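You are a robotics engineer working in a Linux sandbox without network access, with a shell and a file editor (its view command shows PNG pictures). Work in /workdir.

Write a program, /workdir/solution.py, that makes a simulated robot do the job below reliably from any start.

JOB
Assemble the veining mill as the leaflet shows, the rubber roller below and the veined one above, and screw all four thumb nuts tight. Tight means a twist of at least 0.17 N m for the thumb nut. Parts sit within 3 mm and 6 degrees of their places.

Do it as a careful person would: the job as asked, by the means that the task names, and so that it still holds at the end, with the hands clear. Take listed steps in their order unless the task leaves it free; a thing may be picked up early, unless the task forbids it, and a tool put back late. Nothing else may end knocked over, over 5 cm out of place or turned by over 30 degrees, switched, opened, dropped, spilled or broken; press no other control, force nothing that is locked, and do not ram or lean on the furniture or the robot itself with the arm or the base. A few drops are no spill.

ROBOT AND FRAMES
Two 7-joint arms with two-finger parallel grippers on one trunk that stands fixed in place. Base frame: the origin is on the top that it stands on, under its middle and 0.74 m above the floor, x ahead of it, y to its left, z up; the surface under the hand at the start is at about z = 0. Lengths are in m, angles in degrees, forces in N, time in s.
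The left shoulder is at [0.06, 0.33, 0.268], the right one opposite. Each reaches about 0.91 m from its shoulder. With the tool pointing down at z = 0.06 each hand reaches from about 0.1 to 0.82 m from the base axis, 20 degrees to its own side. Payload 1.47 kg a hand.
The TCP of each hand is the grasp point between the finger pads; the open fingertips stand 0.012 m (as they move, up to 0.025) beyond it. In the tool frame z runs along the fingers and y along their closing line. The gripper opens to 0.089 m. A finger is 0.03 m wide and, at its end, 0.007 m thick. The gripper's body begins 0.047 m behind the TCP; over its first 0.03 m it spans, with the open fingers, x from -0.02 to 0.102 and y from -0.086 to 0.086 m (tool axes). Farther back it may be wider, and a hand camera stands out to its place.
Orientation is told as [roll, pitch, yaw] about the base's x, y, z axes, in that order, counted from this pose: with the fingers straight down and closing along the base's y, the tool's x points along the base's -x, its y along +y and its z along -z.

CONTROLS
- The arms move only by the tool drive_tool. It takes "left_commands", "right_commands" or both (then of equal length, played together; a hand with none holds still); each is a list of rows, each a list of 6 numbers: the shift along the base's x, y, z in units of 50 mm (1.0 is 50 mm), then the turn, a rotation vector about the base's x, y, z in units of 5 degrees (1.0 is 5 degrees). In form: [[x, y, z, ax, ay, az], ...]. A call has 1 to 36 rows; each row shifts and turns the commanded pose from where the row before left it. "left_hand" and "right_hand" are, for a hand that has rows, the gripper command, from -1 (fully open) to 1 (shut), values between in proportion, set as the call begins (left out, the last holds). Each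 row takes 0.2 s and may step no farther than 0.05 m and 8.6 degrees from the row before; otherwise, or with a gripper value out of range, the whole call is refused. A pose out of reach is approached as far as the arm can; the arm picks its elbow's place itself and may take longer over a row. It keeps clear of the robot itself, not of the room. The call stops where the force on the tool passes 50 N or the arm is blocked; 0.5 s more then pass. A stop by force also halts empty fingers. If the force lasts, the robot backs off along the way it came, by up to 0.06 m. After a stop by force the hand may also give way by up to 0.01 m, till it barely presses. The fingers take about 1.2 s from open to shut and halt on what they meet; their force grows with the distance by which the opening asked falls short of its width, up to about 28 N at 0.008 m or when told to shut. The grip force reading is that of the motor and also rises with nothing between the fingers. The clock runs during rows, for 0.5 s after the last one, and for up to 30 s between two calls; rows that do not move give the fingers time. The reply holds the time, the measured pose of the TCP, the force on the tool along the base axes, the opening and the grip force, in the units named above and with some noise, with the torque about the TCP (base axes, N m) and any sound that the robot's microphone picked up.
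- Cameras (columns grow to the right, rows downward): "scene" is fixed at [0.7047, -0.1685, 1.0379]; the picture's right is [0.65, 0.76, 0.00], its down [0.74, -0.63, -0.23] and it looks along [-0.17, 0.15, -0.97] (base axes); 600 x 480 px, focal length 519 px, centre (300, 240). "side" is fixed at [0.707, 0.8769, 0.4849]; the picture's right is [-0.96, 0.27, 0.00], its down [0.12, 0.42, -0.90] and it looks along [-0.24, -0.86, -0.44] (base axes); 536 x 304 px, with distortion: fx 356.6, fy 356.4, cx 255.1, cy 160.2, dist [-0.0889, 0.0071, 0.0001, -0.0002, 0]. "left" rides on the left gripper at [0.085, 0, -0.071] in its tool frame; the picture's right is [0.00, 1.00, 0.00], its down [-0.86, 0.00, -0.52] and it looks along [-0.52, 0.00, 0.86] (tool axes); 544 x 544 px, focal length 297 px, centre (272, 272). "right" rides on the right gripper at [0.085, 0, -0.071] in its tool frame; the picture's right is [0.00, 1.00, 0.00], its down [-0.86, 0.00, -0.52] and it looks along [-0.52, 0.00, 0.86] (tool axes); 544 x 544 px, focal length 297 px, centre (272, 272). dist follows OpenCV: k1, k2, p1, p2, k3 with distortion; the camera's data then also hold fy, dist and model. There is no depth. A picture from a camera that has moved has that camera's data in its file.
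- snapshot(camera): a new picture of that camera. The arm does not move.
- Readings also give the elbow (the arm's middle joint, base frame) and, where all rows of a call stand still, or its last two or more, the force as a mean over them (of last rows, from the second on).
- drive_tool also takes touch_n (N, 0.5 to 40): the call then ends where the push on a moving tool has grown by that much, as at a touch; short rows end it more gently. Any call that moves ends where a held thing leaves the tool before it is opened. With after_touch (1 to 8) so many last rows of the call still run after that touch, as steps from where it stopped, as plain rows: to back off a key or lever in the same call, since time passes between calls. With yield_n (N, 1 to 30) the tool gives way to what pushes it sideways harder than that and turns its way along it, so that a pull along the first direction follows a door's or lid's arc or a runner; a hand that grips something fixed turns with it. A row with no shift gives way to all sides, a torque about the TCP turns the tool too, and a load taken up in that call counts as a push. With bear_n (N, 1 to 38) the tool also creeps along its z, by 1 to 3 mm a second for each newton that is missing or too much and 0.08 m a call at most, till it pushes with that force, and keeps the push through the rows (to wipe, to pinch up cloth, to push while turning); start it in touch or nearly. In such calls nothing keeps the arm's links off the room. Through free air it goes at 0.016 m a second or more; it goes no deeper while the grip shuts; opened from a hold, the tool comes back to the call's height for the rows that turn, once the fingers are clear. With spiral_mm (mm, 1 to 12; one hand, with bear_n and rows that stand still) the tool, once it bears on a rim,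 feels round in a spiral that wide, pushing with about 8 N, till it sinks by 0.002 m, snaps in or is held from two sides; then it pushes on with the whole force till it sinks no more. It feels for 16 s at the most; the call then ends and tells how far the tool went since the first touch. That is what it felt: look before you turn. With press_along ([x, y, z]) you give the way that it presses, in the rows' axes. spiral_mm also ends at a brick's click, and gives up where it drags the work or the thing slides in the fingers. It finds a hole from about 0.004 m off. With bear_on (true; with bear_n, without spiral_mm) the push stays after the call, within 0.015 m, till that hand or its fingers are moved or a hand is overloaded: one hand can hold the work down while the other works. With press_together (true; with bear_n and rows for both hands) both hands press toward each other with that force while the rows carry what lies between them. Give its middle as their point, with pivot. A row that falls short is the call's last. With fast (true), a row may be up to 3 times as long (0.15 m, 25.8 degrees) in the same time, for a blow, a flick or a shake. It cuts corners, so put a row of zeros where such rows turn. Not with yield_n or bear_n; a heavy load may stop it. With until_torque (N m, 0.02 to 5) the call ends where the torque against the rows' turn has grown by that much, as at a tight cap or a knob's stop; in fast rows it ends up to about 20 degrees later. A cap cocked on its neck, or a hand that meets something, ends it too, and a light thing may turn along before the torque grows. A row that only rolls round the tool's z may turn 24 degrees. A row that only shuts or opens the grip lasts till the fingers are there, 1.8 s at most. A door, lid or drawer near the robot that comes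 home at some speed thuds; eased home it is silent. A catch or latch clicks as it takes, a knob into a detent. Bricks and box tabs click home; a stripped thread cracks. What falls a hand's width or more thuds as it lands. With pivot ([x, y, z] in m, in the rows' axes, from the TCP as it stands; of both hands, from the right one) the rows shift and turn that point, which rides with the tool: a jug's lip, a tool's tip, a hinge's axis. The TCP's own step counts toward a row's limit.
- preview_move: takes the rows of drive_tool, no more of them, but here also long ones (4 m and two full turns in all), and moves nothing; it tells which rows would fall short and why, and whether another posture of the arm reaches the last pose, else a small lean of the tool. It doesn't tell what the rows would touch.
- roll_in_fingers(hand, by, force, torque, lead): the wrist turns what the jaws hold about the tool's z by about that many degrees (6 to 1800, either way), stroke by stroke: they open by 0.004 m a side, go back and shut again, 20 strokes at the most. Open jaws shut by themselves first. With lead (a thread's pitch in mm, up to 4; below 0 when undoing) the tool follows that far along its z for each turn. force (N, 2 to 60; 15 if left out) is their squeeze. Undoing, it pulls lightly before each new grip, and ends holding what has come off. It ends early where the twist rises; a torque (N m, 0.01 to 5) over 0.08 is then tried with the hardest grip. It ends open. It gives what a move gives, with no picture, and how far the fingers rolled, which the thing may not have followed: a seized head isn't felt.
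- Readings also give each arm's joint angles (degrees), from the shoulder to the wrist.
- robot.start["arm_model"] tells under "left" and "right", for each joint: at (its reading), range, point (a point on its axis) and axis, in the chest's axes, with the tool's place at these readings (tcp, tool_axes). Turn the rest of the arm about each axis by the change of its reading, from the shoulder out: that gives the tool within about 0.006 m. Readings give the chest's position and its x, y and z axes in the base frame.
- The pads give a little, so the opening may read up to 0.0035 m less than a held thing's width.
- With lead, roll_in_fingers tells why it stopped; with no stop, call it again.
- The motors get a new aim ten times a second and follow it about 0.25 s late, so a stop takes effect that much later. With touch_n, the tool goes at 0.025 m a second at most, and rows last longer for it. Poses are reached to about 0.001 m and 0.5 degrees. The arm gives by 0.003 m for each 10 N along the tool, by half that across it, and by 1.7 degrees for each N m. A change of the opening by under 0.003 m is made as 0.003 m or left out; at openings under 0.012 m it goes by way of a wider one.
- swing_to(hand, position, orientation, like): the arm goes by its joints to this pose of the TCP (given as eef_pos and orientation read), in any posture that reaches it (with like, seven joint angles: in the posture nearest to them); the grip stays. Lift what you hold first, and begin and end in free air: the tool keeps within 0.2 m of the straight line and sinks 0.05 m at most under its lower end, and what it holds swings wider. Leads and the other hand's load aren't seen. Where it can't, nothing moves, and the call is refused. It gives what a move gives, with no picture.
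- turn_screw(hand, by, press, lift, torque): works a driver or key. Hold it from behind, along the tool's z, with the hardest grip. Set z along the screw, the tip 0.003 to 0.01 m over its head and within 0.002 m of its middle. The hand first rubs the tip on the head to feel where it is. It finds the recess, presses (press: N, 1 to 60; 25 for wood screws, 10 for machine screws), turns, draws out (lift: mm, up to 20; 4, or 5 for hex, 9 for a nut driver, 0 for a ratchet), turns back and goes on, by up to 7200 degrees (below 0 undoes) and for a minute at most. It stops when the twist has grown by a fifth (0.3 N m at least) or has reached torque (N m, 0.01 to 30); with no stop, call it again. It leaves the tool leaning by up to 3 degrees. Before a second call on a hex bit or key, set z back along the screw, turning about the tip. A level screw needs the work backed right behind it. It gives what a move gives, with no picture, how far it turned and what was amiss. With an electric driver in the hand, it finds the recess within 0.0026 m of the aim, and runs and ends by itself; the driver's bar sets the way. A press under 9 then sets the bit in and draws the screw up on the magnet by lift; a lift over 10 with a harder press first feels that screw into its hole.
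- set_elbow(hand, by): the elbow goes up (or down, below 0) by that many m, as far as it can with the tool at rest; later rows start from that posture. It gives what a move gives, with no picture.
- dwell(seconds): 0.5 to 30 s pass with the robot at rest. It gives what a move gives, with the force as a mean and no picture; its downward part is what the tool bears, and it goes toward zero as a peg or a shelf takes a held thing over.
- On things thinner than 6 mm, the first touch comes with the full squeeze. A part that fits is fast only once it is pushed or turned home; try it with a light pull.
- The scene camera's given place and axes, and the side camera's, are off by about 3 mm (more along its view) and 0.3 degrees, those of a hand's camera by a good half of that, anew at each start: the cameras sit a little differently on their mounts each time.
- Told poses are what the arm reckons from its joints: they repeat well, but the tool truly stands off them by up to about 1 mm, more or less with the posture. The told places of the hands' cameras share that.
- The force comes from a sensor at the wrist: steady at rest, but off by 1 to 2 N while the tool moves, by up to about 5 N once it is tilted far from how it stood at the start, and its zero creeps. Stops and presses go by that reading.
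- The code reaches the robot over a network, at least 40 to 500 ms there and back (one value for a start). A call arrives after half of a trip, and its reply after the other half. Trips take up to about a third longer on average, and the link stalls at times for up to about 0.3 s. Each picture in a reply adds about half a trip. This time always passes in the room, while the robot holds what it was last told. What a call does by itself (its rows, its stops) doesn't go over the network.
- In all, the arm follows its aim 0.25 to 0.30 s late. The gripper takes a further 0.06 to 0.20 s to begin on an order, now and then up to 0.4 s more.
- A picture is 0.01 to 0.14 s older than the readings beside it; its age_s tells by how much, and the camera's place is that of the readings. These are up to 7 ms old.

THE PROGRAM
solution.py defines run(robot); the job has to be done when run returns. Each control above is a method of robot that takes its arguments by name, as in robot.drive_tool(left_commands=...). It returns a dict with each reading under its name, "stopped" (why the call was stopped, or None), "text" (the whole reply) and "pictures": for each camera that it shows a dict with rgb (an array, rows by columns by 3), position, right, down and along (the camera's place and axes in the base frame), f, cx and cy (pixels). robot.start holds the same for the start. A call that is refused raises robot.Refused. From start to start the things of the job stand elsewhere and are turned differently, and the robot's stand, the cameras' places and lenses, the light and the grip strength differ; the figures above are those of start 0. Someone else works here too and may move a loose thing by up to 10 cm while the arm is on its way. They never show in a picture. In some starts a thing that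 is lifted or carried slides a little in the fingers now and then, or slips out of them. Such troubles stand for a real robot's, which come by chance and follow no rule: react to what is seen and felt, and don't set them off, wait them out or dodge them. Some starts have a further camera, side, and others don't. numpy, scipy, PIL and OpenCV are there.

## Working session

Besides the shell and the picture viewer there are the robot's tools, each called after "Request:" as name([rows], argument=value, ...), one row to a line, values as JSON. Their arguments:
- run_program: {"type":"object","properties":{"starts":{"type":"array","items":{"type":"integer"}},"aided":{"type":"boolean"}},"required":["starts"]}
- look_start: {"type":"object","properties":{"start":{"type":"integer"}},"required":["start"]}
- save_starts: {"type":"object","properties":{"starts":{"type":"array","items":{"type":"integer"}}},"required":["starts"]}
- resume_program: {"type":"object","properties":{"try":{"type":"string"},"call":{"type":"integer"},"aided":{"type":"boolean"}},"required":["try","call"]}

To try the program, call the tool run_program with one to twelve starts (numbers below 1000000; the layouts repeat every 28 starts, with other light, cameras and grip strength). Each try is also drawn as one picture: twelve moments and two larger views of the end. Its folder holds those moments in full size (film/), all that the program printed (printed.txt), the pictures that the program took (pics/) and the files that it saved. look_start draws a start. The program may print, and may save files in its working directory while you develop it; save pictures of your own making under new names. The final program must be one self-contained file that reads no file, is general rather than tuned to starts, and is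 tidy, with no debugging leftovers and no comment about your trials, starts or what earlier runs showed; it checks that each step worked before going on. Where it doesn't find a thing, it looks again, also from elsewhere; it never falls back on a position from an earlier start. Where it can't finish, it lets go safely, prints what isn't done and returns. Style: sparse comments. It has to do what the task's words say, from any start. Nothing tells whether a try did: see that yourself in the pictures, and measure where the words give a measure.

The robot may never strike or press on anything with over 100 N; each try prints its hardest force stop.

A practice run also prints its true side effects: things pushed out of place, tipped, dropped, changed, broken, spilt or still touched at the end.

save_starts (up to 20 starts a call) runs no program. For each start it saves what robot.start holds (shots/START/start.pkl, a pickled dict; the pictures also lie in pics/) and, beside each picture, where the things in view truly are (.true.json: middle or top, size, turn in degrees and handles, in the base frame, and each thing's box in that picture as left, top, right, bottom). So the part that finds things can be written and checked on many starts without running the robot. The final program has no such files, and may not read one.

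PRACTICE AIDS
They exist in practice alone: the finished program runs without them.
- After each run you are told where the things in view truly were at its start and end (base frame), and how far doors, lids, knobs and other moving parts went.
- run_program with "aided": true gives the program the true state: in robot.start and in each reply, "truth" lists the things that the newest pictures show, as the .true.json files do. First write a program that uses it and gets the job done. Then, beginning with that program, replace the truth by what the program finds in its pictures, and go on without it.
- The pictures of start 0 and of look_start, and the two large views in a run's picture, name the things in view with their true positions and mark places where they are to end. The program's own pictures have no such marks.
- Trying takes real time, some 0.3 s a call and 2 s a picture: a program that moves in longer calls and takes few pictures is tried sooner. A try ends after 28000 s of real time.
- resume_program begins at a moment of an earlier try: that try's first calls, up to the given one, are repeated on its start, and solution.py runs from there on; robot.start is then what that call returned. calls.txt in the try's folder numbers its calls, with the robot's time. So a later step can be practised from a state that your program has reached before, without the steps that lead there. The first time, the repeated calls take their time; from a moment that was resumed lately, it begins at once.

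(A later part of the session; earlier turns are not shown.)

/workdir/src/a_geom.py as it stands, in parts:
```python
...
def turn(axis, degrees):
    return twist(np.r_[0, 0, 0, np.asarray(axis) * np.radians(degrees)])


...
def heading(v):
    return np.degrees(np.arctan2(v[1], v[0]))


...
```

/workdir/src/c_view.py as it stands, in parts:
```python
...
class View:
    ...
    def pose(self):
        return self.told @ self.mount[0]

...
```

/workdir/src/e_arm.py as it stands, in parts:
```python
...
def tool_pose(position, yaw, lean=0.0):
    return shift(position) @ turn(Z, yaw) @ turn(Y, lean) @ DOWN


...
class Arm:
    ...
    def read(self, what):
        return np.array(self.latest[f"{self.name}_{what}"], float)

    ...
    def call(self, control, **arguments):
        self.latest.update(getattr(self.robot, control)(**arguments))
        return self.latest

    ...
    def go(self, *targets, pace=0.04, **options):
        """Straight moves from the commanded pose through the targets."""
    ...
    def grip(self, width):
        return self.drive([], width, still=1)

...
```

```bash
cd /workdir; cat src/f_find.py src/g_plan.py
```

```text
# ---------------------------------------------------------------- finding things

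class Part:
    def __init__(self, kind, pose, score=1.0):
        self.kind, self.pose, self.score = kind, pose, score
        self.seated = self.inspected = False

    @property
    def centre(self):
        return apply(self.pose, self.kind.shape.mid)

    @property
    def upright(self):
        """Of the poses that look the same, the one whose top is highest."""
        if self.kind.spin is X:
            return self.pose @ turn(X, np.degrees(np.arctan2(-self.pose[2, 1], self.pose[2, 2])))
        return max((self.pose @ S for S in self.kind.alike), key=lambda T: round(T[2, 2], 3))

    @property
    def tilt(self):
        return angle(self.upright[:3, 2], Z)

    def solids(self):
        return [(self.pose, b) for b in self.kind.shape.solids]


def outline_mask(view, solids, grow):
    """The pixels that these blocks cover."""
    mask, camera = np.zeros(view.size[::-1], np.uint8), inv(view.pose)
    for T, block in solids:
        P = apply(T, block.skin(0.05) if block.half.max() > 0.1 else block.corners())
        P = P[apply(camera, P)[:, 2] > 0.01]
        if len(P) > 2:
            cv2.fillConvexPoly(mask, cv2.convexHull(np.round(view.project(P)).astype(np.int32)), 1)
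    return cv2.dilate(mask, np.ones((2 * grow + 1,) * 2, np.uint8)) > 0


def peaks(heat, size, least):
    """The cells that are highest within this many cells, best first."""
    cells = np.argwhere((heat == ndimage.maximum_filter(heat, 2 * size + 1)) & (heat > least))
    return cells[np.argsort(-heat[tuple(cells.T)])]


def clearest(views, point, count):
    """The views that show a place best, from different sides."""
    left = [v for v in views if v.sees(point[None], border=15)[0]]
    chosen = []
    while left and len(chosen) < count:
        chosen.append(min(left, key=lambda v: np.linalg.norm(v.eye - point) + sum(
            0.1 * ramp(angle(v.eye - point, c.eye - point), 35, 0) for c in chosen)))
        left.remove(chosen[-1])
    return chosen


def find_mill(views):
    """The frame's pose, with y toward the robot and the leaflet; None if it is in no view."""
    grid = lattice(np.arange(0.15, 0.8, 0.004), np.arange(-0.5, 0.5, 0.004), [BOARD_HEIGHT + 0.013])
    tries = []
    for view in views:
        seen = view.sees(grid)
        if seen.sum() < 1000:
            continue
        tones = sample(view.tones, view.project(grid).reshape(-1, 250, 2))
        heat = paint("green", tones - np.median(tones.reshape(-1, 3)[seen], 0)) * seen.reshape(-1, 250)
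        heat = ndimage.uniform_filter(heat, 37)
        for i, j in peaks(heat, 30, 0.3)[:2]:
            for yaw, aside in itertools.product(range(0, 180, 10), (-0.012, 0, 0.012)):
                pose = shift(*grid[i * 250 + j, :2], BOARD_HEIGHT) @ turn(Z, yaw) @ shift(aside, 0, 0)
                tries.append(fit(FRAME, pose, [view], (9, 5, 2), LEVEL))
    pose, score = max(tries, key=lambda t: t[1], default=(None, 0))
    if score < 0.3:
        return None
    return pose if pose[:3, 1] @ pose[:3, 3] < 0 else pose @ turn(Z, 180)


CELL = 0.0025
PLAN_X, PLAN_Y = np.arange(-0.55, 0.55, CELL), np.arange(-0.26, 0.28, CELL)
LEVEL = ((0.02, 0.02, 1e-5), (1e-5, 1e-5, 0.3))


class Scene:
    """The mill with its board, and the parts as they were last seen."""

    def __init__(self, mill):
        self.mill, self.parts, self.wood = mill, [], None

    def furniture(self):
        return [(self.mill, b) for b in FRAME.solids + STANDS] + [(self.mill @ LEAFLET_POSE, LEAFLET)]

    def solids(self, but=None):
        return self.furniture() + [s for p in self.parts if p is not but for s in p.solids()]

    def inland(self, P):
        """How far points lie within the board's edge."""
        return (BOARD.half - np.abs(apply(inv(self.mill), P) - BOARD.mid))[..., :2].min(-1)

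    def study(self, view):
        """Adds the tone of the wood to a view, and where it shows more than bare table."""
        if hasattr(view, "wood"):
            return
        ground = view.ground(lattice(*(np.arange(n) for n in view.size[::-1]))[:, ::-1], BOARD_HEIGHT)
        ground = ground.reshape(*view.size[::-1], 3)
        inland = self.inland(ground)
        view.covered = outline_mask(view, self.furniture() + view.screens, 2)
        wood = view.tones[(inland > 0.005) & ~view.covered]
        if len(wood) > 8000 or self.wood is None:
            self.wood = np.median(wood[::7], 0) if len(wood) > 100 else np.median(view.tones, (0, 1))
        view.wood = self.wood
        light = sample(cv2.blur(view.tones[..., 0], (3, 3)), view.project(self.plan(0)))
        relief = np.min([np.abs(light - np.array([ndimage.median_filter(row, 65) for row in light])),
                         np.abs(light - np.array([ndimage.median_filter(row, 65) for row in light.T]).T)], 0)
        cells = (apply(inv(self.mill), ground)[..., 1::-1] - (PLAN_Y[0], PLAN_X[0])) / CELL
        view.unusual = np.where(inland > 0.002, 1, ramp(sample(relief, cells), 0.03, 0.1)).astype(np.float32)

    def plan(self, height):
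        """A grid over the board and the table round it."""
        return apply(self.mill, lattice(PLAN_X, PLAN_Y, [height])).reshape(len(PLAN_X), -1, 3)

    def candidates(self, kind, views):
        """Places where the views show the kind's colour and nothing known accounts for it."""
        grid = self.plan(0.7 * (0.03 if kind.spin is X else kind.shape.hi[2]))
        total, weights = np.zeros((2, *grid.shape[:2]))
        for view in views:
            self.study(view)
            free = ~(view.covered | outline_mask(view, [s for p in self.parts for s in p.solids()], 2))
            free[:3], free[-3:], free[:, :3], free[:, -3:] = False, False, False, False
            uv, sight = view.project(grid), view.eye - grid
            weight = sample(free.astype(np.float32), uv) * sight[..., 2] ** 2 / (sight ** 2).sum(-1) ** 2
            match = paint(kind.colour, sample(view.tones, uv) - view.wood)
            total += weight * match * (sample(view.unusual, uv) if kind.colour in GREYS else 1)
            weights += weight
        half = (kind.shape.solids[0].half if kind.spin is X else (kind.shape.hi - kind.shape.lo) / 2)[:2] / CELL
        share, heat = (total / (weights + 1)).astype(np.float32), 0
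        for yaw in range(0, 180, 15):
            out = (np.abs(lattice(*[np.arange(-24, 25)] * 2) @ turn(Z, yaw)[:2, :2]) - half).max(1).reshape(49, 49)
            inner, rim = ramp(out, 0.5, -0.5), (out > 2) & (out < 5)
            heat = np.maximum(heat, cv2.filter2D(share, -1, inner / inner.sum() - 0.5 * rim / rim.sum()))
        return [grid[i, j] for i, j in peaks(ndimage.gaussian_filter(heat, 1), int(half.mean()), 0.1)]

    def rate(self, kind, pose, views, edges):
        """Lowers the edges' score where the part's own colour is missing or it would not rest there."""
        shares = []
        for view in views:
            P = apply(pose, 0.9 * kind.rough.skin + 0.1 * kind.rough.mid)
            if kind.spin is X:
                P = P[np.abs(kind.rough.skin[:, 0]) < 0.04]
            P = P[view.sees(P, self.screens(pose, kind))]
            if len(P):
                shares.append(paint(kind.colour, sample(view.tones, view.project(P)[None])[0] - view.wood))
        share = np.concatenate(shares).mean() if shares else 0
        return edges - 0.4 * ramp(share, 0.75, 0.1)

    def screens(self, pose, kind):
        centre = apply(pose, kind.shape.mid)
        return [s for p in self.parts if np.linalg.norm(p.centre - centre) > 0.008 for s in p.solids()] + self.furniture()

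    def rest(self, kind, R, place):
        """The part in this orientation, let down at this place."""
        pose = shift(*place[:2], 0) @ R @ shift(-kind.shape.mid * (kind.spin is not X))
        P = apply(pose, kind.shape.hull)
        return shift(0, 0, (np.where(self.inland(P) > 0.002, BOARD_HEIGHT, 0) - P[:, 2]).max()) @ pose

    def settle(self, kind, pose, views, reaches=(4, 2, 2), slack=(0.01, 0.3), axes=np.eye(3)):
        for view in views:
            self.study(view)
        pose, edges = fit(kind.shape, pose, views, reaches, slack, self.screens(pose, kind), axes)
        return Part(kind, pose, self.rate(kind, pose, views, edges))

    def search(self, kind, place, views, thorough):
        """The best fit of a part near this place: upright, or if thorough also leaning, lying or further off."""
        views = clearest(views, place, 4)
        if not views:
            return Part(kind, shift(place), 0.0)
        reach = int(np.clip(views[0].f * 0.2 * kind.shape.reach / np.linalg.norm(views[0].eye - place), 4, 9))
        screens = self.screens(shift(place), kind)
        seeds = [self.rest(kind, R, place) for R in orientations(kind, thorough)]
        if thorough:
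            seeds += [self.rest(kind, R, place + 0.33 * kind.shape.reach * turn(Z, way)[:3, 0])
                      for R in orientations(kind, False) for way in range(0, 360, 60)]
        tries = [fit(kind.rough, pose, views[:3], (reach, reach // 2 + 1), ((0.01, 0.01, 0.003), 0.25), screens) for pose in seeds]
        tries.sort(key=lambda t: -t[1])
        size = kind.shape.hi - kind.shape.lo
        if size.max() > 2 * np.median(size):
            slides = [shift(s * MM * np.eye(3)[size.argmax()]) for s in (-24, -16, -8, 8, 16, 24)]
            tries += [fit(kind.rough, pose @ S, views[:3], (reach, 3), (0.01, 0.25), screens) for pose, _ in tries[:4] for S in slides]
            tries.sort(key=lambda t: -t[1])
        return max((self.settle(kind, pose, views) for pose, _ in tries[:6]), key=lambda p: p.score)

    def level(self, part):
        """Sets a part that stands clear of the board's edge exactly upright; says whether it does."""
        inland = self.inland(part.centre)
        if part.kind.spin is X or part.tilt > 12 or -part.kind.shape.reach < inland < 0.008 and part.tilt > 3:
            return False
        R = align(part.upright[:3, 2], Z) @ part.upright
        R[:3, 3] = 0
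        pose = self.rest(part.kind, R, part.centre)
        if abs(apply(pose, part.kind.shape.mid)[2] - part.centre[2]) > 0.004:
            return False
        part.pose = pose
        return True

    def find(self, kind, views, count):
        """Adds up to this many parts of a kind that the views show."""
        places = self.candidates(kind, views)[:count + 3]
        found = []
        for place in places:
            found.append(self.search(kind, place, views, False))
        for k, place in enumerate(places):
            sure = sum(p.score > GOOD for p in found)
            if found[k].score < GOOD and sure < count or found[k].score > FAIR and self.inland(place) < kind.shape.reach / 2:
                found[k] = max(found[k], self.search(kind, place, views, True), key=lambda p: p.score)
        self.last = found
        added = []
        for part in sorted(found, key=lambda p: -p.score):
            if part.score > FAIR and len(added) < count and all(np.linalg.norm(p.centre - part.centre) > 0.012 for p in self.parts):
                self.parts.append(part)
                added.append(part)
        return added


GOOD, FAIR = 0.4, 0.25


@functools.cache
def orientations(kind, toppled):
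    """Ways for a part to stand, or to lean and lie, without those that look the same."""
    ups = [Z]
    if toppled:
        ups = [u for u in lattice((-1, 0, 1), (-1, 0, 1), (-1, 0, 1)) if u.any()]
        ups += [(np.cos(a) * 0.42, np.sin(a) * 0.42, 1) for a in np.arange(8) * np.pi / 4]
    kept, marks = [], np.zeros((0, 3, 3))
    for up, yaw in itertools.product(ups, range(0, 360, 18 if kind.spin is not X else 9)):
        R = turn(Z, yaw) @ align(np.array(up, float), Z)
        if kind.spin is X and abs(R[2, 0]) > 0.1:
            continue
        axes = np.eye(3) if kind.spin is None else np.tile(kind.spin, (3, 1))
        forms = [axes @ (R @ S)[:3, :3].T for S in kind.alike]
        if not len(marks) or min(np.linalg.norm(marks - f, axis=2).max(1).min() for f in forms) > (0.1 if kind.spin is X else 0.28):
            kept.append(R)
            marks = np.concatenate([marks, forms[:1]])
    return kept


# ---------------------------------------------------------------- planning grips

def lift(T, height):
    return shift(0, 0, height) @ T


class Obstacles:
    def __init__(self, solids):
        self.solids = [(inv(T), b) for T, b in solids]
        self.mids = np.array([apply(T, b.mid) for T, b in solids])
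        self.halves = np.array([np.abs(T[:3, :3]) @ b.half for T, b in solids])

    def gap(self, P, enough=0.006):
        """How far the points stay from the table and the solids."""
        gap = min(enough, P[:, 2].min())
        lo, hi = P.min(0), P.max(0)
        for k in np.flatnonzero((np.abs(self.mids - (lo + hi) / 2) < self.halves + (hi - lo) / 2 + enough).all(1)):
            if gap > 0:
                U, block = self.solids[k]
                gap = min(gap, block.distance(apply(U, P)).min())
        return gap

    def hand_gap(self, tool, width, enough=0.006):
        fingers, body = hand_skin(round(width / MM))
        gap = self.gap(apply(tool, fingers), enough)
        return gap if gap <= 0 else min(gap, self.gap(apply(tool, body), enough))


Grip = collections.namedtuple("Grip", "pose width lean cost")
Plan = collections.namedtuple("Plan", "arm tool opening held width goal cost")


@functools.cache
def grips(kind):
    """Tool poses in the part's axes at which the pads cover enough of a face."""
    found, usual = [], None
    for number, (degrees, width, half, low, high) in enumerate(kind.faces):
        face = lattice(np.linspace(-half, half, 15), [0], np.linspace(low, high, 15))
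        area, middle = half * (high - low), np.array([0, 0, (low + high) / 2])
        asides = np.array([0, -4, 4, -8, 8, -12, 12] + [-17, 17, -23, 23] * int(half > 0.03)) * MM
        for lean in sorted([*range(-180, 180, 10), -5, 5], key=abs):
            R = shift(middle) @ turn(Y, lean) @ DOWN
            P = apply(inv(R), face)
            for deeper, aside in itertools.product(np.array([0, -1.5, 1.5, -3, 4, 8, 13, 20]) * MM, asides):
                tip = P[:, 2].min() + kind.depth + deeper
                cover = ramp(np.minimum(0.015 - np.abs(P[:, 0] - aside), 0.0195 - np.abs(P[:, 2] - tip + 0.0195)), 0.001, 0.003)
                usual = usual or cover.mean() * area
                share = cover.mean() * area / usual
                if share > 0.55:
                    cost = 8 * max(0, 1 - share) + (aside / 0.008) ** 2 + abs(deeper) / 0.004 + number
                    pose = R @ shift(aside, 0, tip - tip_reach(width))
                    found += [Grip(turn(Z, degrees + flip) @ pose, width, lean if number == 0 else 180, cost) for flip in (0, 180)]
    return found


def spun(part):
    """The poses that the part may as well have."""
    kind = part.kind
    if kind.spin is X:
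        return [part.upright @ turn(X, a) for a in (0, -15, 15)]
    poses = [part.upright]
    if len(kind.alike) > 2 and part.tilt > 60:
        poses.append(part.upright @ kind.alike[1])
    if kind.spin is None:
        return poses
    turns = range(0, 180, 15) if part.tilt < 30 else (0, -12, 12)
    return [T @ turn(Z, heading(T[2, :2]) + 90 + a) for T in poses for a in turns]


class Planner:
    """Finds where to take a part so that the hand is clear there and where it lets go."""

    def __init__(self, scene, arms, part):
        self.scene, self.arms, self.part, self.kind = scene, arms, part, part.kind
        fixed = [(scene.mill, BOARD), (scene.mill, WALL)] + [(shift(a.shoulder * (1, 1, 0)), rod(70, (0, 340))) for a in arms]
        self.others = Obstacles(scene.solids(but=part) + fixed)
        self.itself = Obstacles(part.solids())

    def reachable(self, arm, tool):
        joints = arm.posture(tool)
        if joints is None or arm.posture(lift(tool, max(0.03, TRAVEL - tool[2, 3]))) is None:
            return False
        points = arm.chain(joints)[0]
        links = np.vstack([np.linspace(a, b, 8) for a, b in zip(points[3:], points[4:])])
        return self.others.gap(links, 0.06) > 0.055

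    def opening(self, tool, width):
        """The opening for the way down and what its tightness costs, or None."""
        gap = self.others.hand_gap(tool, width + 0.003)
        if gap < 0.001:
            return None
        up = way_out(tool)
        options = []
        for spare, cost in ((0.008, 0), (0.005, 1), (0.003, 3)):
            wide = min(width + 2 * spare, OPEN)
            gaps = [self.others.hand_gap(shift(up * h) @ tool, wide) for h in (0, 0.008, 0.018, 0.03, HOVER)]
            if min(gaps) > 0.001 and self.itself.hand_gap(tool, wide) > 0.001:
                options.append((cost + sum(ramp(g, need, 0.001) ** 2 * 3 for g, need in zip([gap] + gaps, (0.0024, 0.0024, 0.005, 0.005, 0.005))), wide))
                if options[-1][0] < cost + 1:
                    break
        return min(options, default=None)

    def release(self, seat, held, width):
        """The lowest tool pose over the seat at which the hand may open, or None."""
        margin = min(0.0015, (width - 0.0162) / 2)

        def clear(fall):
            return all(self.others.hand_gap(lift(tool, fall), w, 0.002) > margin for w in (width + 2 * SLACK, width))

        tool, low, high = seat @ inv(held), 0, self.kind.fall
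        if clear(low):
            return tool
        if not clear(high):
            return None
        while high - low > 0.0008:
            low, high = (low, (low + high) / 2) if clear((low + high) / 2) else ((low + high) / 2, high)
        return lift(tool, high)

    def seatings(self, seat):
        """The part's poses in this seat."""
        turns = (0, 90, 180, 270) if self.kind is NUT else (0,) if self.kind is VEINED else (0, 180)
        return [self.scene.mill @ seat @ turn(Z, a) for a in turns]

    def into(self, seat):
        """A grip from which the part goes straight into the mill."""
        def goal(arm, grip, tool):
            options = []
            for k, pose in enumerate(self.seatings(seat)):
                key = (id(grip), k)
                if key not in known:
                    known[key] = self.release(pose, inv(grip.pose), grip.width)
                if known[key] is not None and self.reachable(arm, known[key]):
                    roll = arm.posture(known[key])[6]
                    extra = (known[key] - pose @ grip.pose)[2, 3] / 0.004 + abs(roll - arm.posture(tool)[6]) / 400
                    options.append((extra + 2 * ramp(abs(roll), 120, 170), k, known[key]))
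            return min(options, default=None)

        known = {}
        return self.best(lambda grip: abs(grip.lean) / 8 if abs(grip.lean) <= (0 if self.kind is NUT else 20) else None, goal)

    def aside(self, rests):
        """A grip from which the part can be stood on a free place of the board in one of these orientations."""
        def lean(grip):
            tilts = [angle((R @ grip.pose)[:3, 2], -Z) for R in self.clear_rests(rests, grip.pose, grip.width)]
            return (min(tilts) / 35) ** 2 if tilts else None

        def goal(arm, grip, tool):
            tool = self.free_place(arm, rests, inv(grip.pose), grip.width, tool)
            return None if tool is None else (0, 0, tool)

        return self.best(lean, goal)

    def clear_rests(self, rests, grip, width):
        """The orientations in which the part stands on a flat top before the hand meets it."""
        skin = apply(grip, np.vstack(hand_skin(round((width + 2 * SLACK) / MM))))
        return [R for R in rests if (R @ grip)[2, 2] < -0.4 and (skin @ R[2, :3]).min() > (self.kind.shape.hull @ R[2, :3]).min() + 0.0015]

    def free_place(self, arm, rests, held, width, tool):
        """The tool pose that stands the held part on the board, well away from everything."""
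        places = apply(self.scene.mill, lattice(np.arange(-0.36, 0.37, 0.02), np.arange(-0.16, 0.09, 0.02), [0.015]))
        room = np.min([b.distance(apply(inv(T), places)) for T, b in self.scene.solids(but=self.part)], 0)
        room = np.minimum(room, self.scene.inland(places)) - self.kind.shape.reach
        order = np.argsort(np.linalg.norm(places - tool[:3, 3], axis=1) - 8 * np.minimum(room, 0.035))
        for place, R in itertools.product(places[order[:25]], self.clear_rests(rests, inv(held), width)):
            facing = heading(tool[:3, 1]) - heading((R @ inv(held))[:3, 1])
            for yaw in sorted(range(-180, 180, 30), key=abs):
                pose = self.scene.rest(self.kind, turn(Z, facing + yaw) @ R, place)
                goal = pose @ inv(held)
                if (self.others.gap(apply(lift(pose, 0.008), self.kind.shape.skin)) > 0.005
                        and self.others.hand_gap(goal, width + 2 * SLACK) > 0.001
                        and self.others.hand_gap(lift(goal, 0.008), width + 2 * SLACK) > 0.005 and self.reachable(arm, goal)):
                    return goal
        return None

    def best(self, extra, goal):
        """The cheapest grip; extra prices a grip's use and goal finds its place to let go."""
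        options = []
        for grip in grips(self.kind):
            poses = [T @ grip.pose for T in self.poses if T[2, :3] @ grip.pose[:3, 2] < -0.4]
            more = extra(grip) if poses else None
            if more is not None:
                options += [(grip.cost + more + (angle(T[:3, 2], -Z) / 35) ** 2 + 5 * abs(T[2, 1]), T, grip) for T in poses]
        options.sort(key=lambda o: o[0])
        plan, patience = None, 30
        for cost, tool, grip in options:
            if plan and (cost > plan.cost - 0.5 or patience < 0):
                break
            fingers = self.opening(tool, grip.width)
            if fingers is None or plan and cost + fingers[0] > plan.cost:
                continue
            patience -= plan is not None
            for far, arm in enumerate(self.arms):
                end = goal(arm, grip, tool) if self.reachable(arm, tool) else None
                if end is not None:
                    total = cost + fingers[0] + end[0] + 4 * far + 2 * ramp(abs(arm.posture(tool)[6]), 130, 170)
                    if plan is None or total < plan.cost:
                        plan = Plan(arm, tool, fingers[1], inv(grip.pose), grip.width, end[2], total)
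                    break
        return plan

    def poses(self):
        return spun(self.part)


def way_out(tool):
    """The steepest way up that keeps a part between the fingers."""
    return unit(Z - tool[2, 1] * tool[:3, 1])


HOVER, TRAVEL, SLACK = 0.045, 0.22, 0.003
WALL = Block((-700, -560), 700, (0, 800))
```

View /workdir/runs/013_start9/film.png

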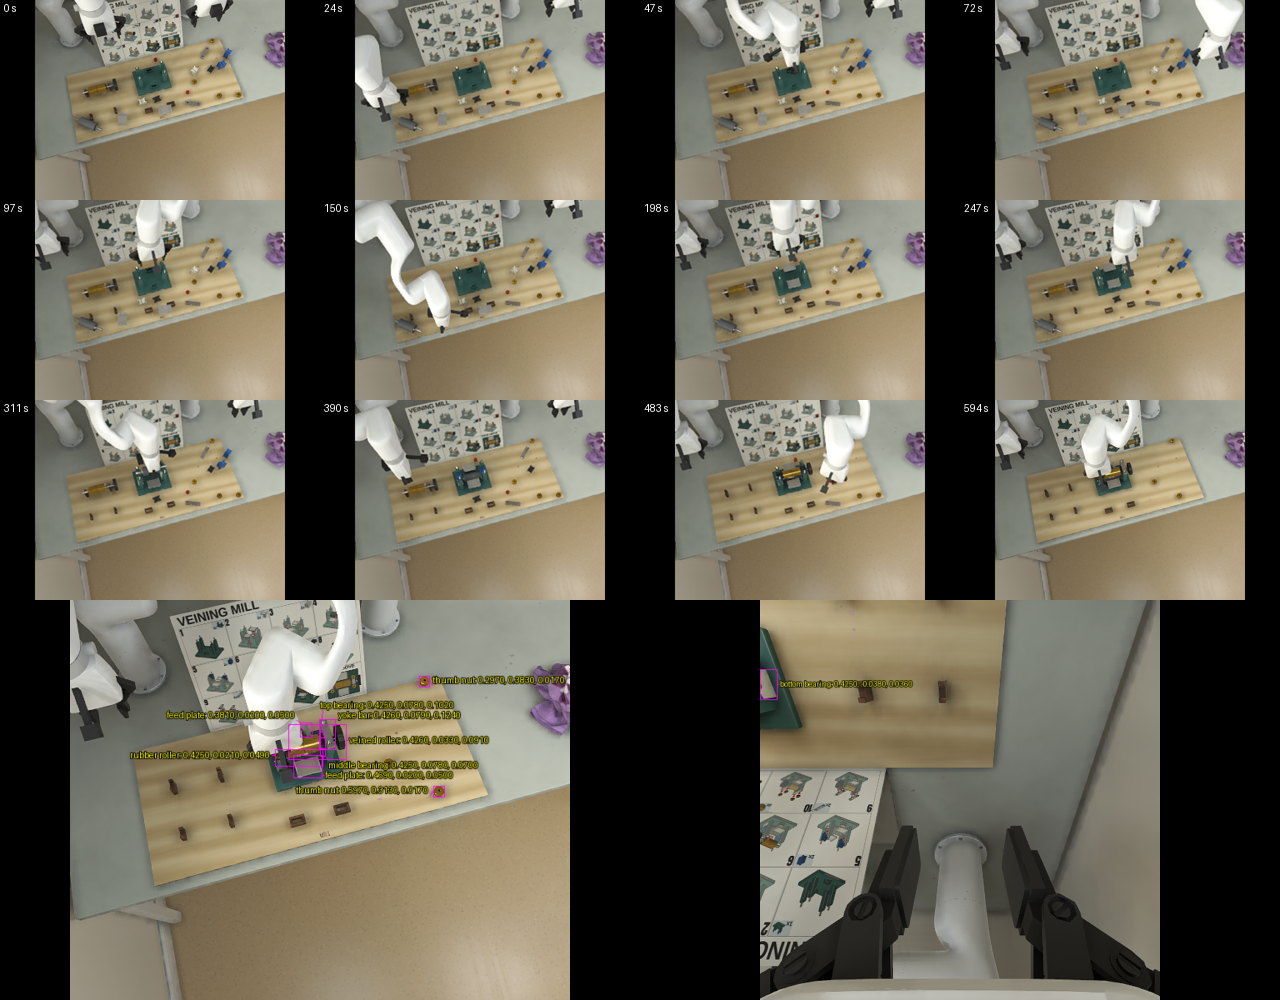

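```bash
cd /workdir; cat dev.py | head -60; python - <<'E'
import cv2,numpy as np
ims=[cv2.imread(f'runs/013_start9/o{n:03d}.jpg') for n in (3,9,12,16,19,25,28,34,37,40,44,45)]
ims=[cv2.resize(i,(400,400)) for i in ims]
cv2.imwrite('v/a.png',np.vstack([np.hstack(ims[k:k+4]) for k in (0,4,8)]))
E
```

```text
import glob,json,pickle,time,sys,os
for f in sorted(glob.glob('/workdir/src/*.py')): exec(compile(open(f).read(),f,'exec'))
np.set_printoptions(precision=4,suppress=True,linewidth=170)
def loadpic(path):
    c=json.load(open(path.replace('.png','.json')))
    c['rgb']=cv2.imread(path)[:,:,::-1].copy(); return c
def overlay(v,items,size=400,pad=1.25,screens=(),dots=True):
    uv=np.vstack([v.project(apply(T,s.hull)) for s,T in items]); c=(uv.min(0)+uv.max(0))/2; h=max((uv.max(0)-uv.min(0)).max()/2*pad,15)
    k=size/(2*h); M=np.array([[k,0,size/2-k*c[0]],[0,k,size/2-k*c[1]]])
    im=cv2.warpAffine(v.rgb[:,:,::-1].copy(),M,(size,size),flags=cv2.INTER_CUBIC)
    for s,T in items:
        P,_,_,con=s.outline(apply(inv(T),v.eye)); P=apply(T,P); ok=v.sees(P,screens)
        if dots:
          for q,cn in zip(v.project(P[ok])*k+M[:,2],con[ok]): cv2.circle(im,(int(q[0]*8),int(q[1]*8)),8,(255,0,255) if cn else (0,255,0),-1,cv2.LINE_AA,3)
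    return im
def sheet(ims,cols,name='v/a.png'):
    ims=list(ims)
    while len(ims)%cols: ims.append(ims[0]*0)
    cv2.imwrite('/workdir/'+name,np.vstack([np.hstack(ims[i:i+cols]) for i in range(0,len(ims),cols)]))
def fit_dims(make,dims,pose,views,free=None,it=4,slack=(0.02,0.5),mount=None,screens=()):
    dims=dict(dims); free=free or list(dims)
    for k in range(it):
        sh=make(**dims); reach=[4,3,2,2,2,2][k]
        pose,sc=fit(sh,pose,views,(reach,2),slack,screens,mount)
        others=[make(**{**dims,n:dims[n]+1e-5}) for n in free]
        for o in others: o.grid=sh.grid
        Js=[];E=[]
        for v in views:
            e=Edges(v,sh,pose,reach,screens)
            if not e.count: continue
            cols=[]
            for o in others:
                P=apply(pose,o.outline(apply(inv(pose),v.eye))[0])
                j=((e.points[:,None]-P[None])**2).sum(2).argmin(1); d=P[j]-e.points; d[np.linalg.norm(d,axis=1)>1e-6]=0
                cols.append((d*e.by_pose[:,:3]).sum(1)/1e-5)
            Js.append(np.hstack([e.by_pose,e.by_mount*(mount is not None),np.array(cols).T])); E.append(e)
        J=np.vstack(Js); sl=np.r_[slack[0]*np.ones(3),slack[1]*np.ones(3),np.repeat(mount or (1e-6,1e-6),3),np.ones(len(free))*2]; st=np.zeros(len(sl))
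        for sigma in (reach*.6,reach*.5,reach*.4,reach*.3):
            aim,w,_=(np.concatenate(a) for a in zip(*(e.match(s@st,sigma) for e,s in zip(E,Js))))
            st=np.linalg.solve(J.T@(J*w[:,None])+np.diag(sl**-2.),J.T@(w*aim))
        pose=about(apply(pose,sh.mid),twist(st[:6]))@pose
        if mount: views[0].mount[0]=views[0].mount[0]@twist(st[6:12])
        for n,d in zip(free,st[12:]): dims[n]+=d
    print({k:round(float(v),2) for k,v in dims.items()},round(sc,3),pose[:3,3],Rotation.from_matrix(pose[:3,:3]).as_euler('xyz',degrees=True).round(2))
    return make(**dims),pose
def joint(make,dims,groups,free=None,reaches=(4,3,2,2),slack=(0.02,0.5),mount=(0.003,0.005),viewslack=None,quiet=False):
    """groups: list of [pose, views]; each group has its own pose, mounts are shared by identity; dims shared"""
    dims=dict(dims); free=list(dims) if free is None else free
    mounts=[]
    for g in groups:
        for v in g[1]:
            if not any(v.mount is m for m in mounts): mounts.append(v.mount)
    nd,ng,nm=len(free),len(groups),len(mounts); n=nd+6*ng+6*nm
    sl=np.r_[np.ones(nd)*2,np.tile(np.r_[slack[0]*np.ones(3),slack[1]*np.ones(3)],ng),np.tile(np.repeat(mount or (1e-7,1e-7),3),nm)]
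    for reach in reaches:
        sh=make(**dims); others=[make(**{**dims,k:dims[k]+1e-5}) for k in free]
        sh.hides(np.zeros((1,3)),np.ones(3))
        for o in others: o.grid=sh.grid
        E=[]
        for gi,(pose,views) in enumerate(groups):
```

View /workdir/v/a.png

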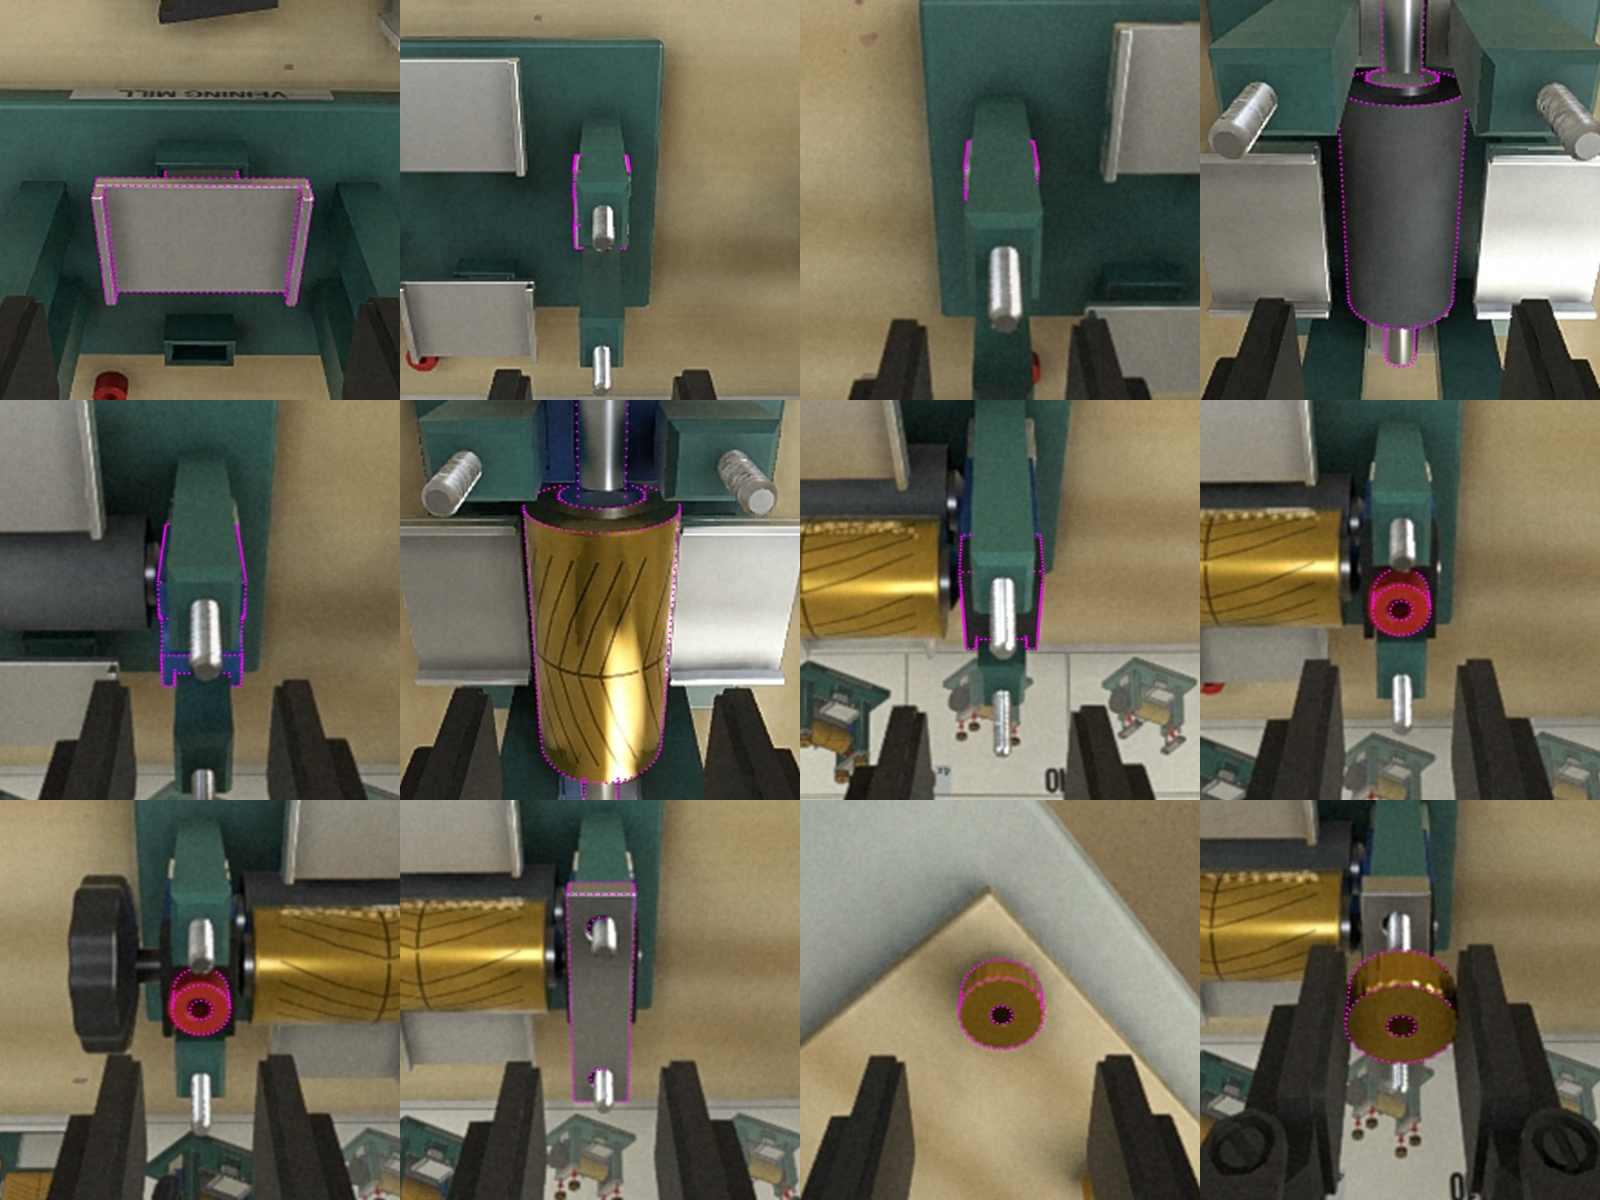

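```bash
cd /workdir; cat > solution.py <<'E'
import numpy as np
def show(r):
    print({k:(np.round(v,4).tolist() if k!='stopped' else v) for k,v in r.items() if k in('clock','left_eef_pos','left_orientation','left_ft_force','left_wrist_torque','left_gripper_width','stopped')}, np.round(r['left_joint angles'][6]))
    print('   ',[l for l in r['text'].split('\n') if not l.startswith(('left_','right_','chest','clock'))])
def run(robot):
    print(list(robot.start.keys()))
    show(robot.start)
    show(robot.dwell(seconds=1))
    for k in range(4):
        r=robot.roll_in_fingers(hand='left',by=720,lead=1.0,torque=0.25,force=15); show(r)
        robot.snapshot(camera='left')
    print(r.keys())
E
```

```text
(no output)
```

Request:
resume_program(try="013_start9", call=305)

```text
start 9: the program ran to its end; ended at 758 s after 9 calls; force stops 0; side effects: none; picture: runs/014_start9/film.png
truly, at the start (base frame, m): feed plate middle [0.603, 0.037, 0.036], turned -101.0 degrees; bottom bearing middle [0.439, 0.237, 0.022], turned -143.0 degrees; middle bearing middle [0.396, 0.427, 0.03], turned 36.0 degrees; top bearing middle [0.532, 0.017, 0.02], turned -172.0 degrees; spring pad middle [0.322, 0.067, 0.015], turned -110.0 degrees; yoke bar middle [0.352, 0.323, 0.014], turned -136.0 degrees; feed plate middle [0.596, -0.162, 0.036], turned -14.0 degrees; bottom bearing middle [0.527, -0.054, 0.022], turned -174.0 degrees; middle bearing middle [0.448, 0.376, 0.03], turned 9.0 degrees; top bearing middle [0.451, 0.322, 0.02], turned -141.0 degrees; spring pad middle [0.537, 0.171, 0.015], turned -63.0 degrees; yoke bar middle [0.598, 0.178, 0.014], turned 157.0 degrees; rubber roller middle [0.566, -0.322, 0.029], turned -129.0 degrees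; veined roller middle [0.415, -0.234, 0.043], turned 90.0 degrees; thumb nut middle [0.597, 0.313, 0.017], turned -152.0 degrees; thumb nut middle [0.297, 0.383, 0.017], turned -170.0 degrees
truly, at the end (base frame, m): feed plate middle [0.381, 0.02, 0.05], turned -90.0 degrees; bottom bearing middle [0.425, 0.078, 0.036], turned -90.0 degrees; middle bearing middle [0.425, 0.078, 0.07], turned -90.0 degrees; top bearing middle [0.425, -0.038, 0.102], turned -90.0 degrees; spring pad middle [0.425, 0.079, 0.112], turned -56.0 degrees; yoke bar middle [0.426, 0.079, 0.124], turned -90.0 degrees; feed plate middle [0.469, 0.02, 0.05], turned -90.0 degrees; bottom bearing middle [0.425, -0.038, 0.036], turned -90.0 degrees; middle bearing middle [0.425, -0.038, 0.07], turned -90.0 degrees; top bearing middle [0.425, 0.078, 0.102], turned -90.0 degrees; spring pad middle [0.425, -0.037, 0.112], turned -22.0 degrees; yoke bar middle [0.426, -0.037, 0.123], turned 90.0 degrees; rubber roller middle [0.425, 0.021, 0.049], turned -90.0 degrees; veined roller middle [0.426, 0.033, 0.091], turned 90.0 degrees; thumb nut middle [0.597, 0.313, 0.017], turned -152.0 degrees; thumb nut middle [0.297, 0.383, 0.017], turned -170.0 degrees
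n row 6 (left hand): the force on the tool changed by as much as was asked; the commanded pose now lies on the row's line, as far along as the tool got", 'clock': 594.2, 'left_eef_pos': [0.4529, -0.038, 0.1646], 'left_orientation': [0.0, -2.2, 180.0], 'left_ft_force': [-1.1, -1.2, 1.0], 'left_wrist_torque': [0.09, -0.04, -0.01], 'left_gripper_width': 0.0247} 47.0
    ["left joints allow a turn about the tool's z of: [250.0, -130.0]", "stopped in row 6 (left hand): the force on the tool changed by as much as was asked; the commanded pose now lies on the row's line, as far along as the tool got"]
{'stopped': None, 'clock': 596.2, 'left_eef_pos': [0.453, -0.038, 0.1646], 'left_orientation': [0.1, -2.2, 179.9], 'left_ft_force': [-2.6, -1.1, 1.0], 'left_wrist_torque': [0.01, 0.0, 0.02], 'left_gripper_width': 0.0247} 47.0
    []
{'stopped': None, 'clock': 638.6, 'left_eef_pos': [0.4523, -0.0382, 0.1623], 'left_orientation': [0.8, 2.3, -0.2], 'left_ft_force': [-0.2, -0.4, 0.3], 'left_wrist_torque': [0.06, -0.04, 0.0], 'left_gripper_width': 0.0377} -126.0
    ['fingers rolled: 720.0', 'strokes: 5']
{'stopped': None, 'clock': 690.8, 'left_eef_pos': [0.453, -0.0383, 0.1612], 'left_orientation': [1.5, 1.7, -0.9], 'left_ft_force': [-0.1, -0.2, 0.5], 'left_wrist_torque': [0.03, -0.04, 0.0], 'left_gripper_width': 0.0377} -126.0
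    ['fingers rolled: 720.0', 'strokes: 5']
{'stopped': None, 'clock': 742.4, 'left_eef_pos': [0.4517, -0.0388, 0.1605], 'left_orientation': [2.4, 1.8, -1.2], 'left_ft_force': [0.0, -0.5, 0.4], 'left_wrist_torque': [0.06, -0.01, 0.01], 'left_gripper_width': 0.0377} -126.0
    ['fingers rolled: 720.0', 'strokes: 5']
{'stopped': 'the twist at the wrist rose to the torque asked for', 'clock': 756.8, 'left_eef_pos': [0.452, -0.0386, 0.1604], 'left_orientation': [0.9, 2.7, -34.1], 'left_ft_force': [-0.2, -0.4, 0.3], 'left_wrist_torque': [0.05, -0.06, 0.0], 'left_gripper_width': 0.0377} -157.0
    ['fingers rolled: 20.0', 'strokes: 2', 'stopped: the twist at the wrist rose to the torque asked for']
dict_keys(['stopped', 'text', 'clock', 'left_eef_pos', 'left_orientation', 'left_ft_force', 'left_mean force', 'left_wrist_torque', 'left_gripper_width', 'left_grasp_force', 'left_joint angles', 'left_elbow', 'right_eef_pos', 'right_orientation', 'right_ft_force', 'right_mean force', 'right_wrist_torque', 'right_gripper_width', 'right_grasp_force', 'right_joint angles', 'right_elbow', 'chest position', 'chest axes', 'fingers rolled', 'strokes', 'pictures'])
```

```bash
cd /workdir; ls runs/014_start9 runs/014_start9/pics; head -3 runs/014_start9/printed.txt | cut -c1-900; tail -11 runs/014_start9/calls.txt; python - <<'E'
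import cv2,numpy as np,glob
f=sorted(glob.glob('runs/014_start9/pics/*left.png'))[-4:]
ims=[cv2.resize(cv2.imread(i)[150:450,122:422],(450,450),interpolation=cv2.INTER_CUBIC) for i in f]
cv2.imwrite('v/a.png',np.hstack(ims))
E
```

```text
runs/014_start9:
calls.txt
film
film.png
pics
printed.txt
solution.py

runs/014_start9/pics:
354_left.json
354_left.png
357_left.json
357_left.png
360_left.json
360_left.png
362_left.json
362_left.png
['stopped', 'text', 'clock', 'left_eef_pos', 'left_orientation', 'left_ft_force', 'left_wrist_torque', 'left_gripper_width', 'left_grasp_force', 'left_joint angles', 'left_elbow', 'right_eef_pos', 'right_orientation', 'right_ft_force', 'right_wrist_torque', 'right_gripper_width', 'right_grasp_force', 'right_joint angles', 'right_elbow', "left joints allow a turn about the tool's z of", 'chest position', 'chest axes', 'stopped in row 6 (left hand)', 'pictures', 'arm_model']
{'stopped': "stopped in row 6 (left hand): the force on the tool changed by as much as was asked; the commanded pose now lies on the row's line, as far along as the tool got", 'clock': 594.2, 'left_eef_pos': [0.4529, -0.038, 0.1646], 'left_orientation': [0.0, -2.2, 180.0], 'left_ft_force': [-1.1, -1.2, 1.0], 'left_wrist_torque': [0.09, -0.04, -0.01], 'left_gripper_width': 0.0247} 47.0
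    ["left joints allow a turn about the tool's z of: [250.0, -130.0]", "stopped in row 6 (left hand): the force on the tool changed by as much as was asked; the commanded pose now lies on the row's line, as far along as the tool got"]
304 591.8 s drive_tool
305 594.2 s drive_tool
306 596.2 s dwell
307 638.6 s roll_in_fingers
308 639.0 s snapshot
309 690.8 s roll_in_fingers
310 691.1 s snapshot
311 742.4 s roll_in_fingers
312 742.8 s snapshot
313 756.8 s roll_in_fingers
314 757.2 s snapshot
```

View /workdir/v/a.png

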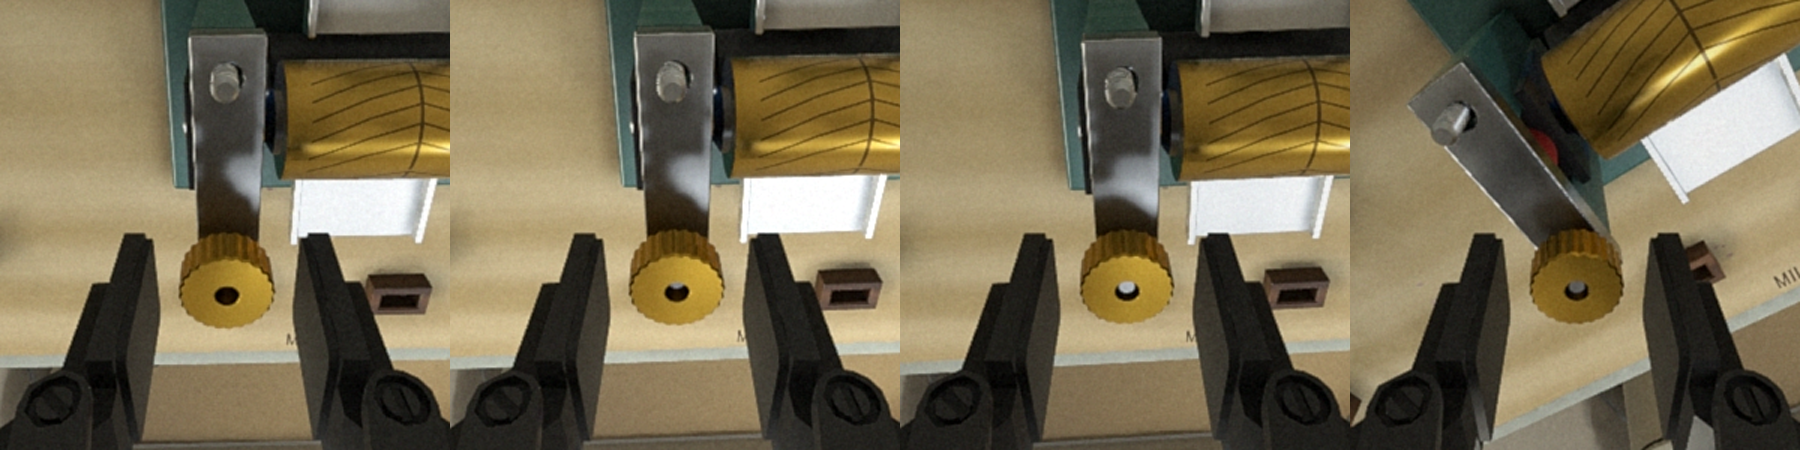

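```bash
cd /workdir; cat src/a_geom.py src/b_shape.py src/c_view.py src/d_parts.py src/e_arm.py > solution.py; cat >> solution.py <<'E'
def run(robot):
    robot.start['pictures']=robot.snapshot(camera='left')['pictures']
    a=Arm(robot,'left',dict(robot.start))
    a.call('dwell',seconds=0.5); a.aim=a.pose
    def show(t): print(t,round(heading(a.pose[:3,0]),1),a.read('wrist_torque')[2],a.read('ft_force'),round(a.width,4),round(a.pose[2,3],4))
    p=a.pose[:3,3]; show('start')
    a.go(tool_pose([0.4517,-0.0380,0.1595],110)); a.go(a.aim,still=2); show('back')
    a.grip(0); a.go(a.aim,still=2); show('grip')
    for k in range(14):
        a.go(a.aim@turn(Z,2),still=2); show(f'+{2*k+2}')
    for k in range(14):
        a.go(a.aim@turn(Z,-4),still=2); show(f'-{4*k+4}')
    for k in range(14):
        a.go(a.aim@turn(Z,7),still=2); show(f'+{7*k+7}')
E
```

```text
(no output)
```

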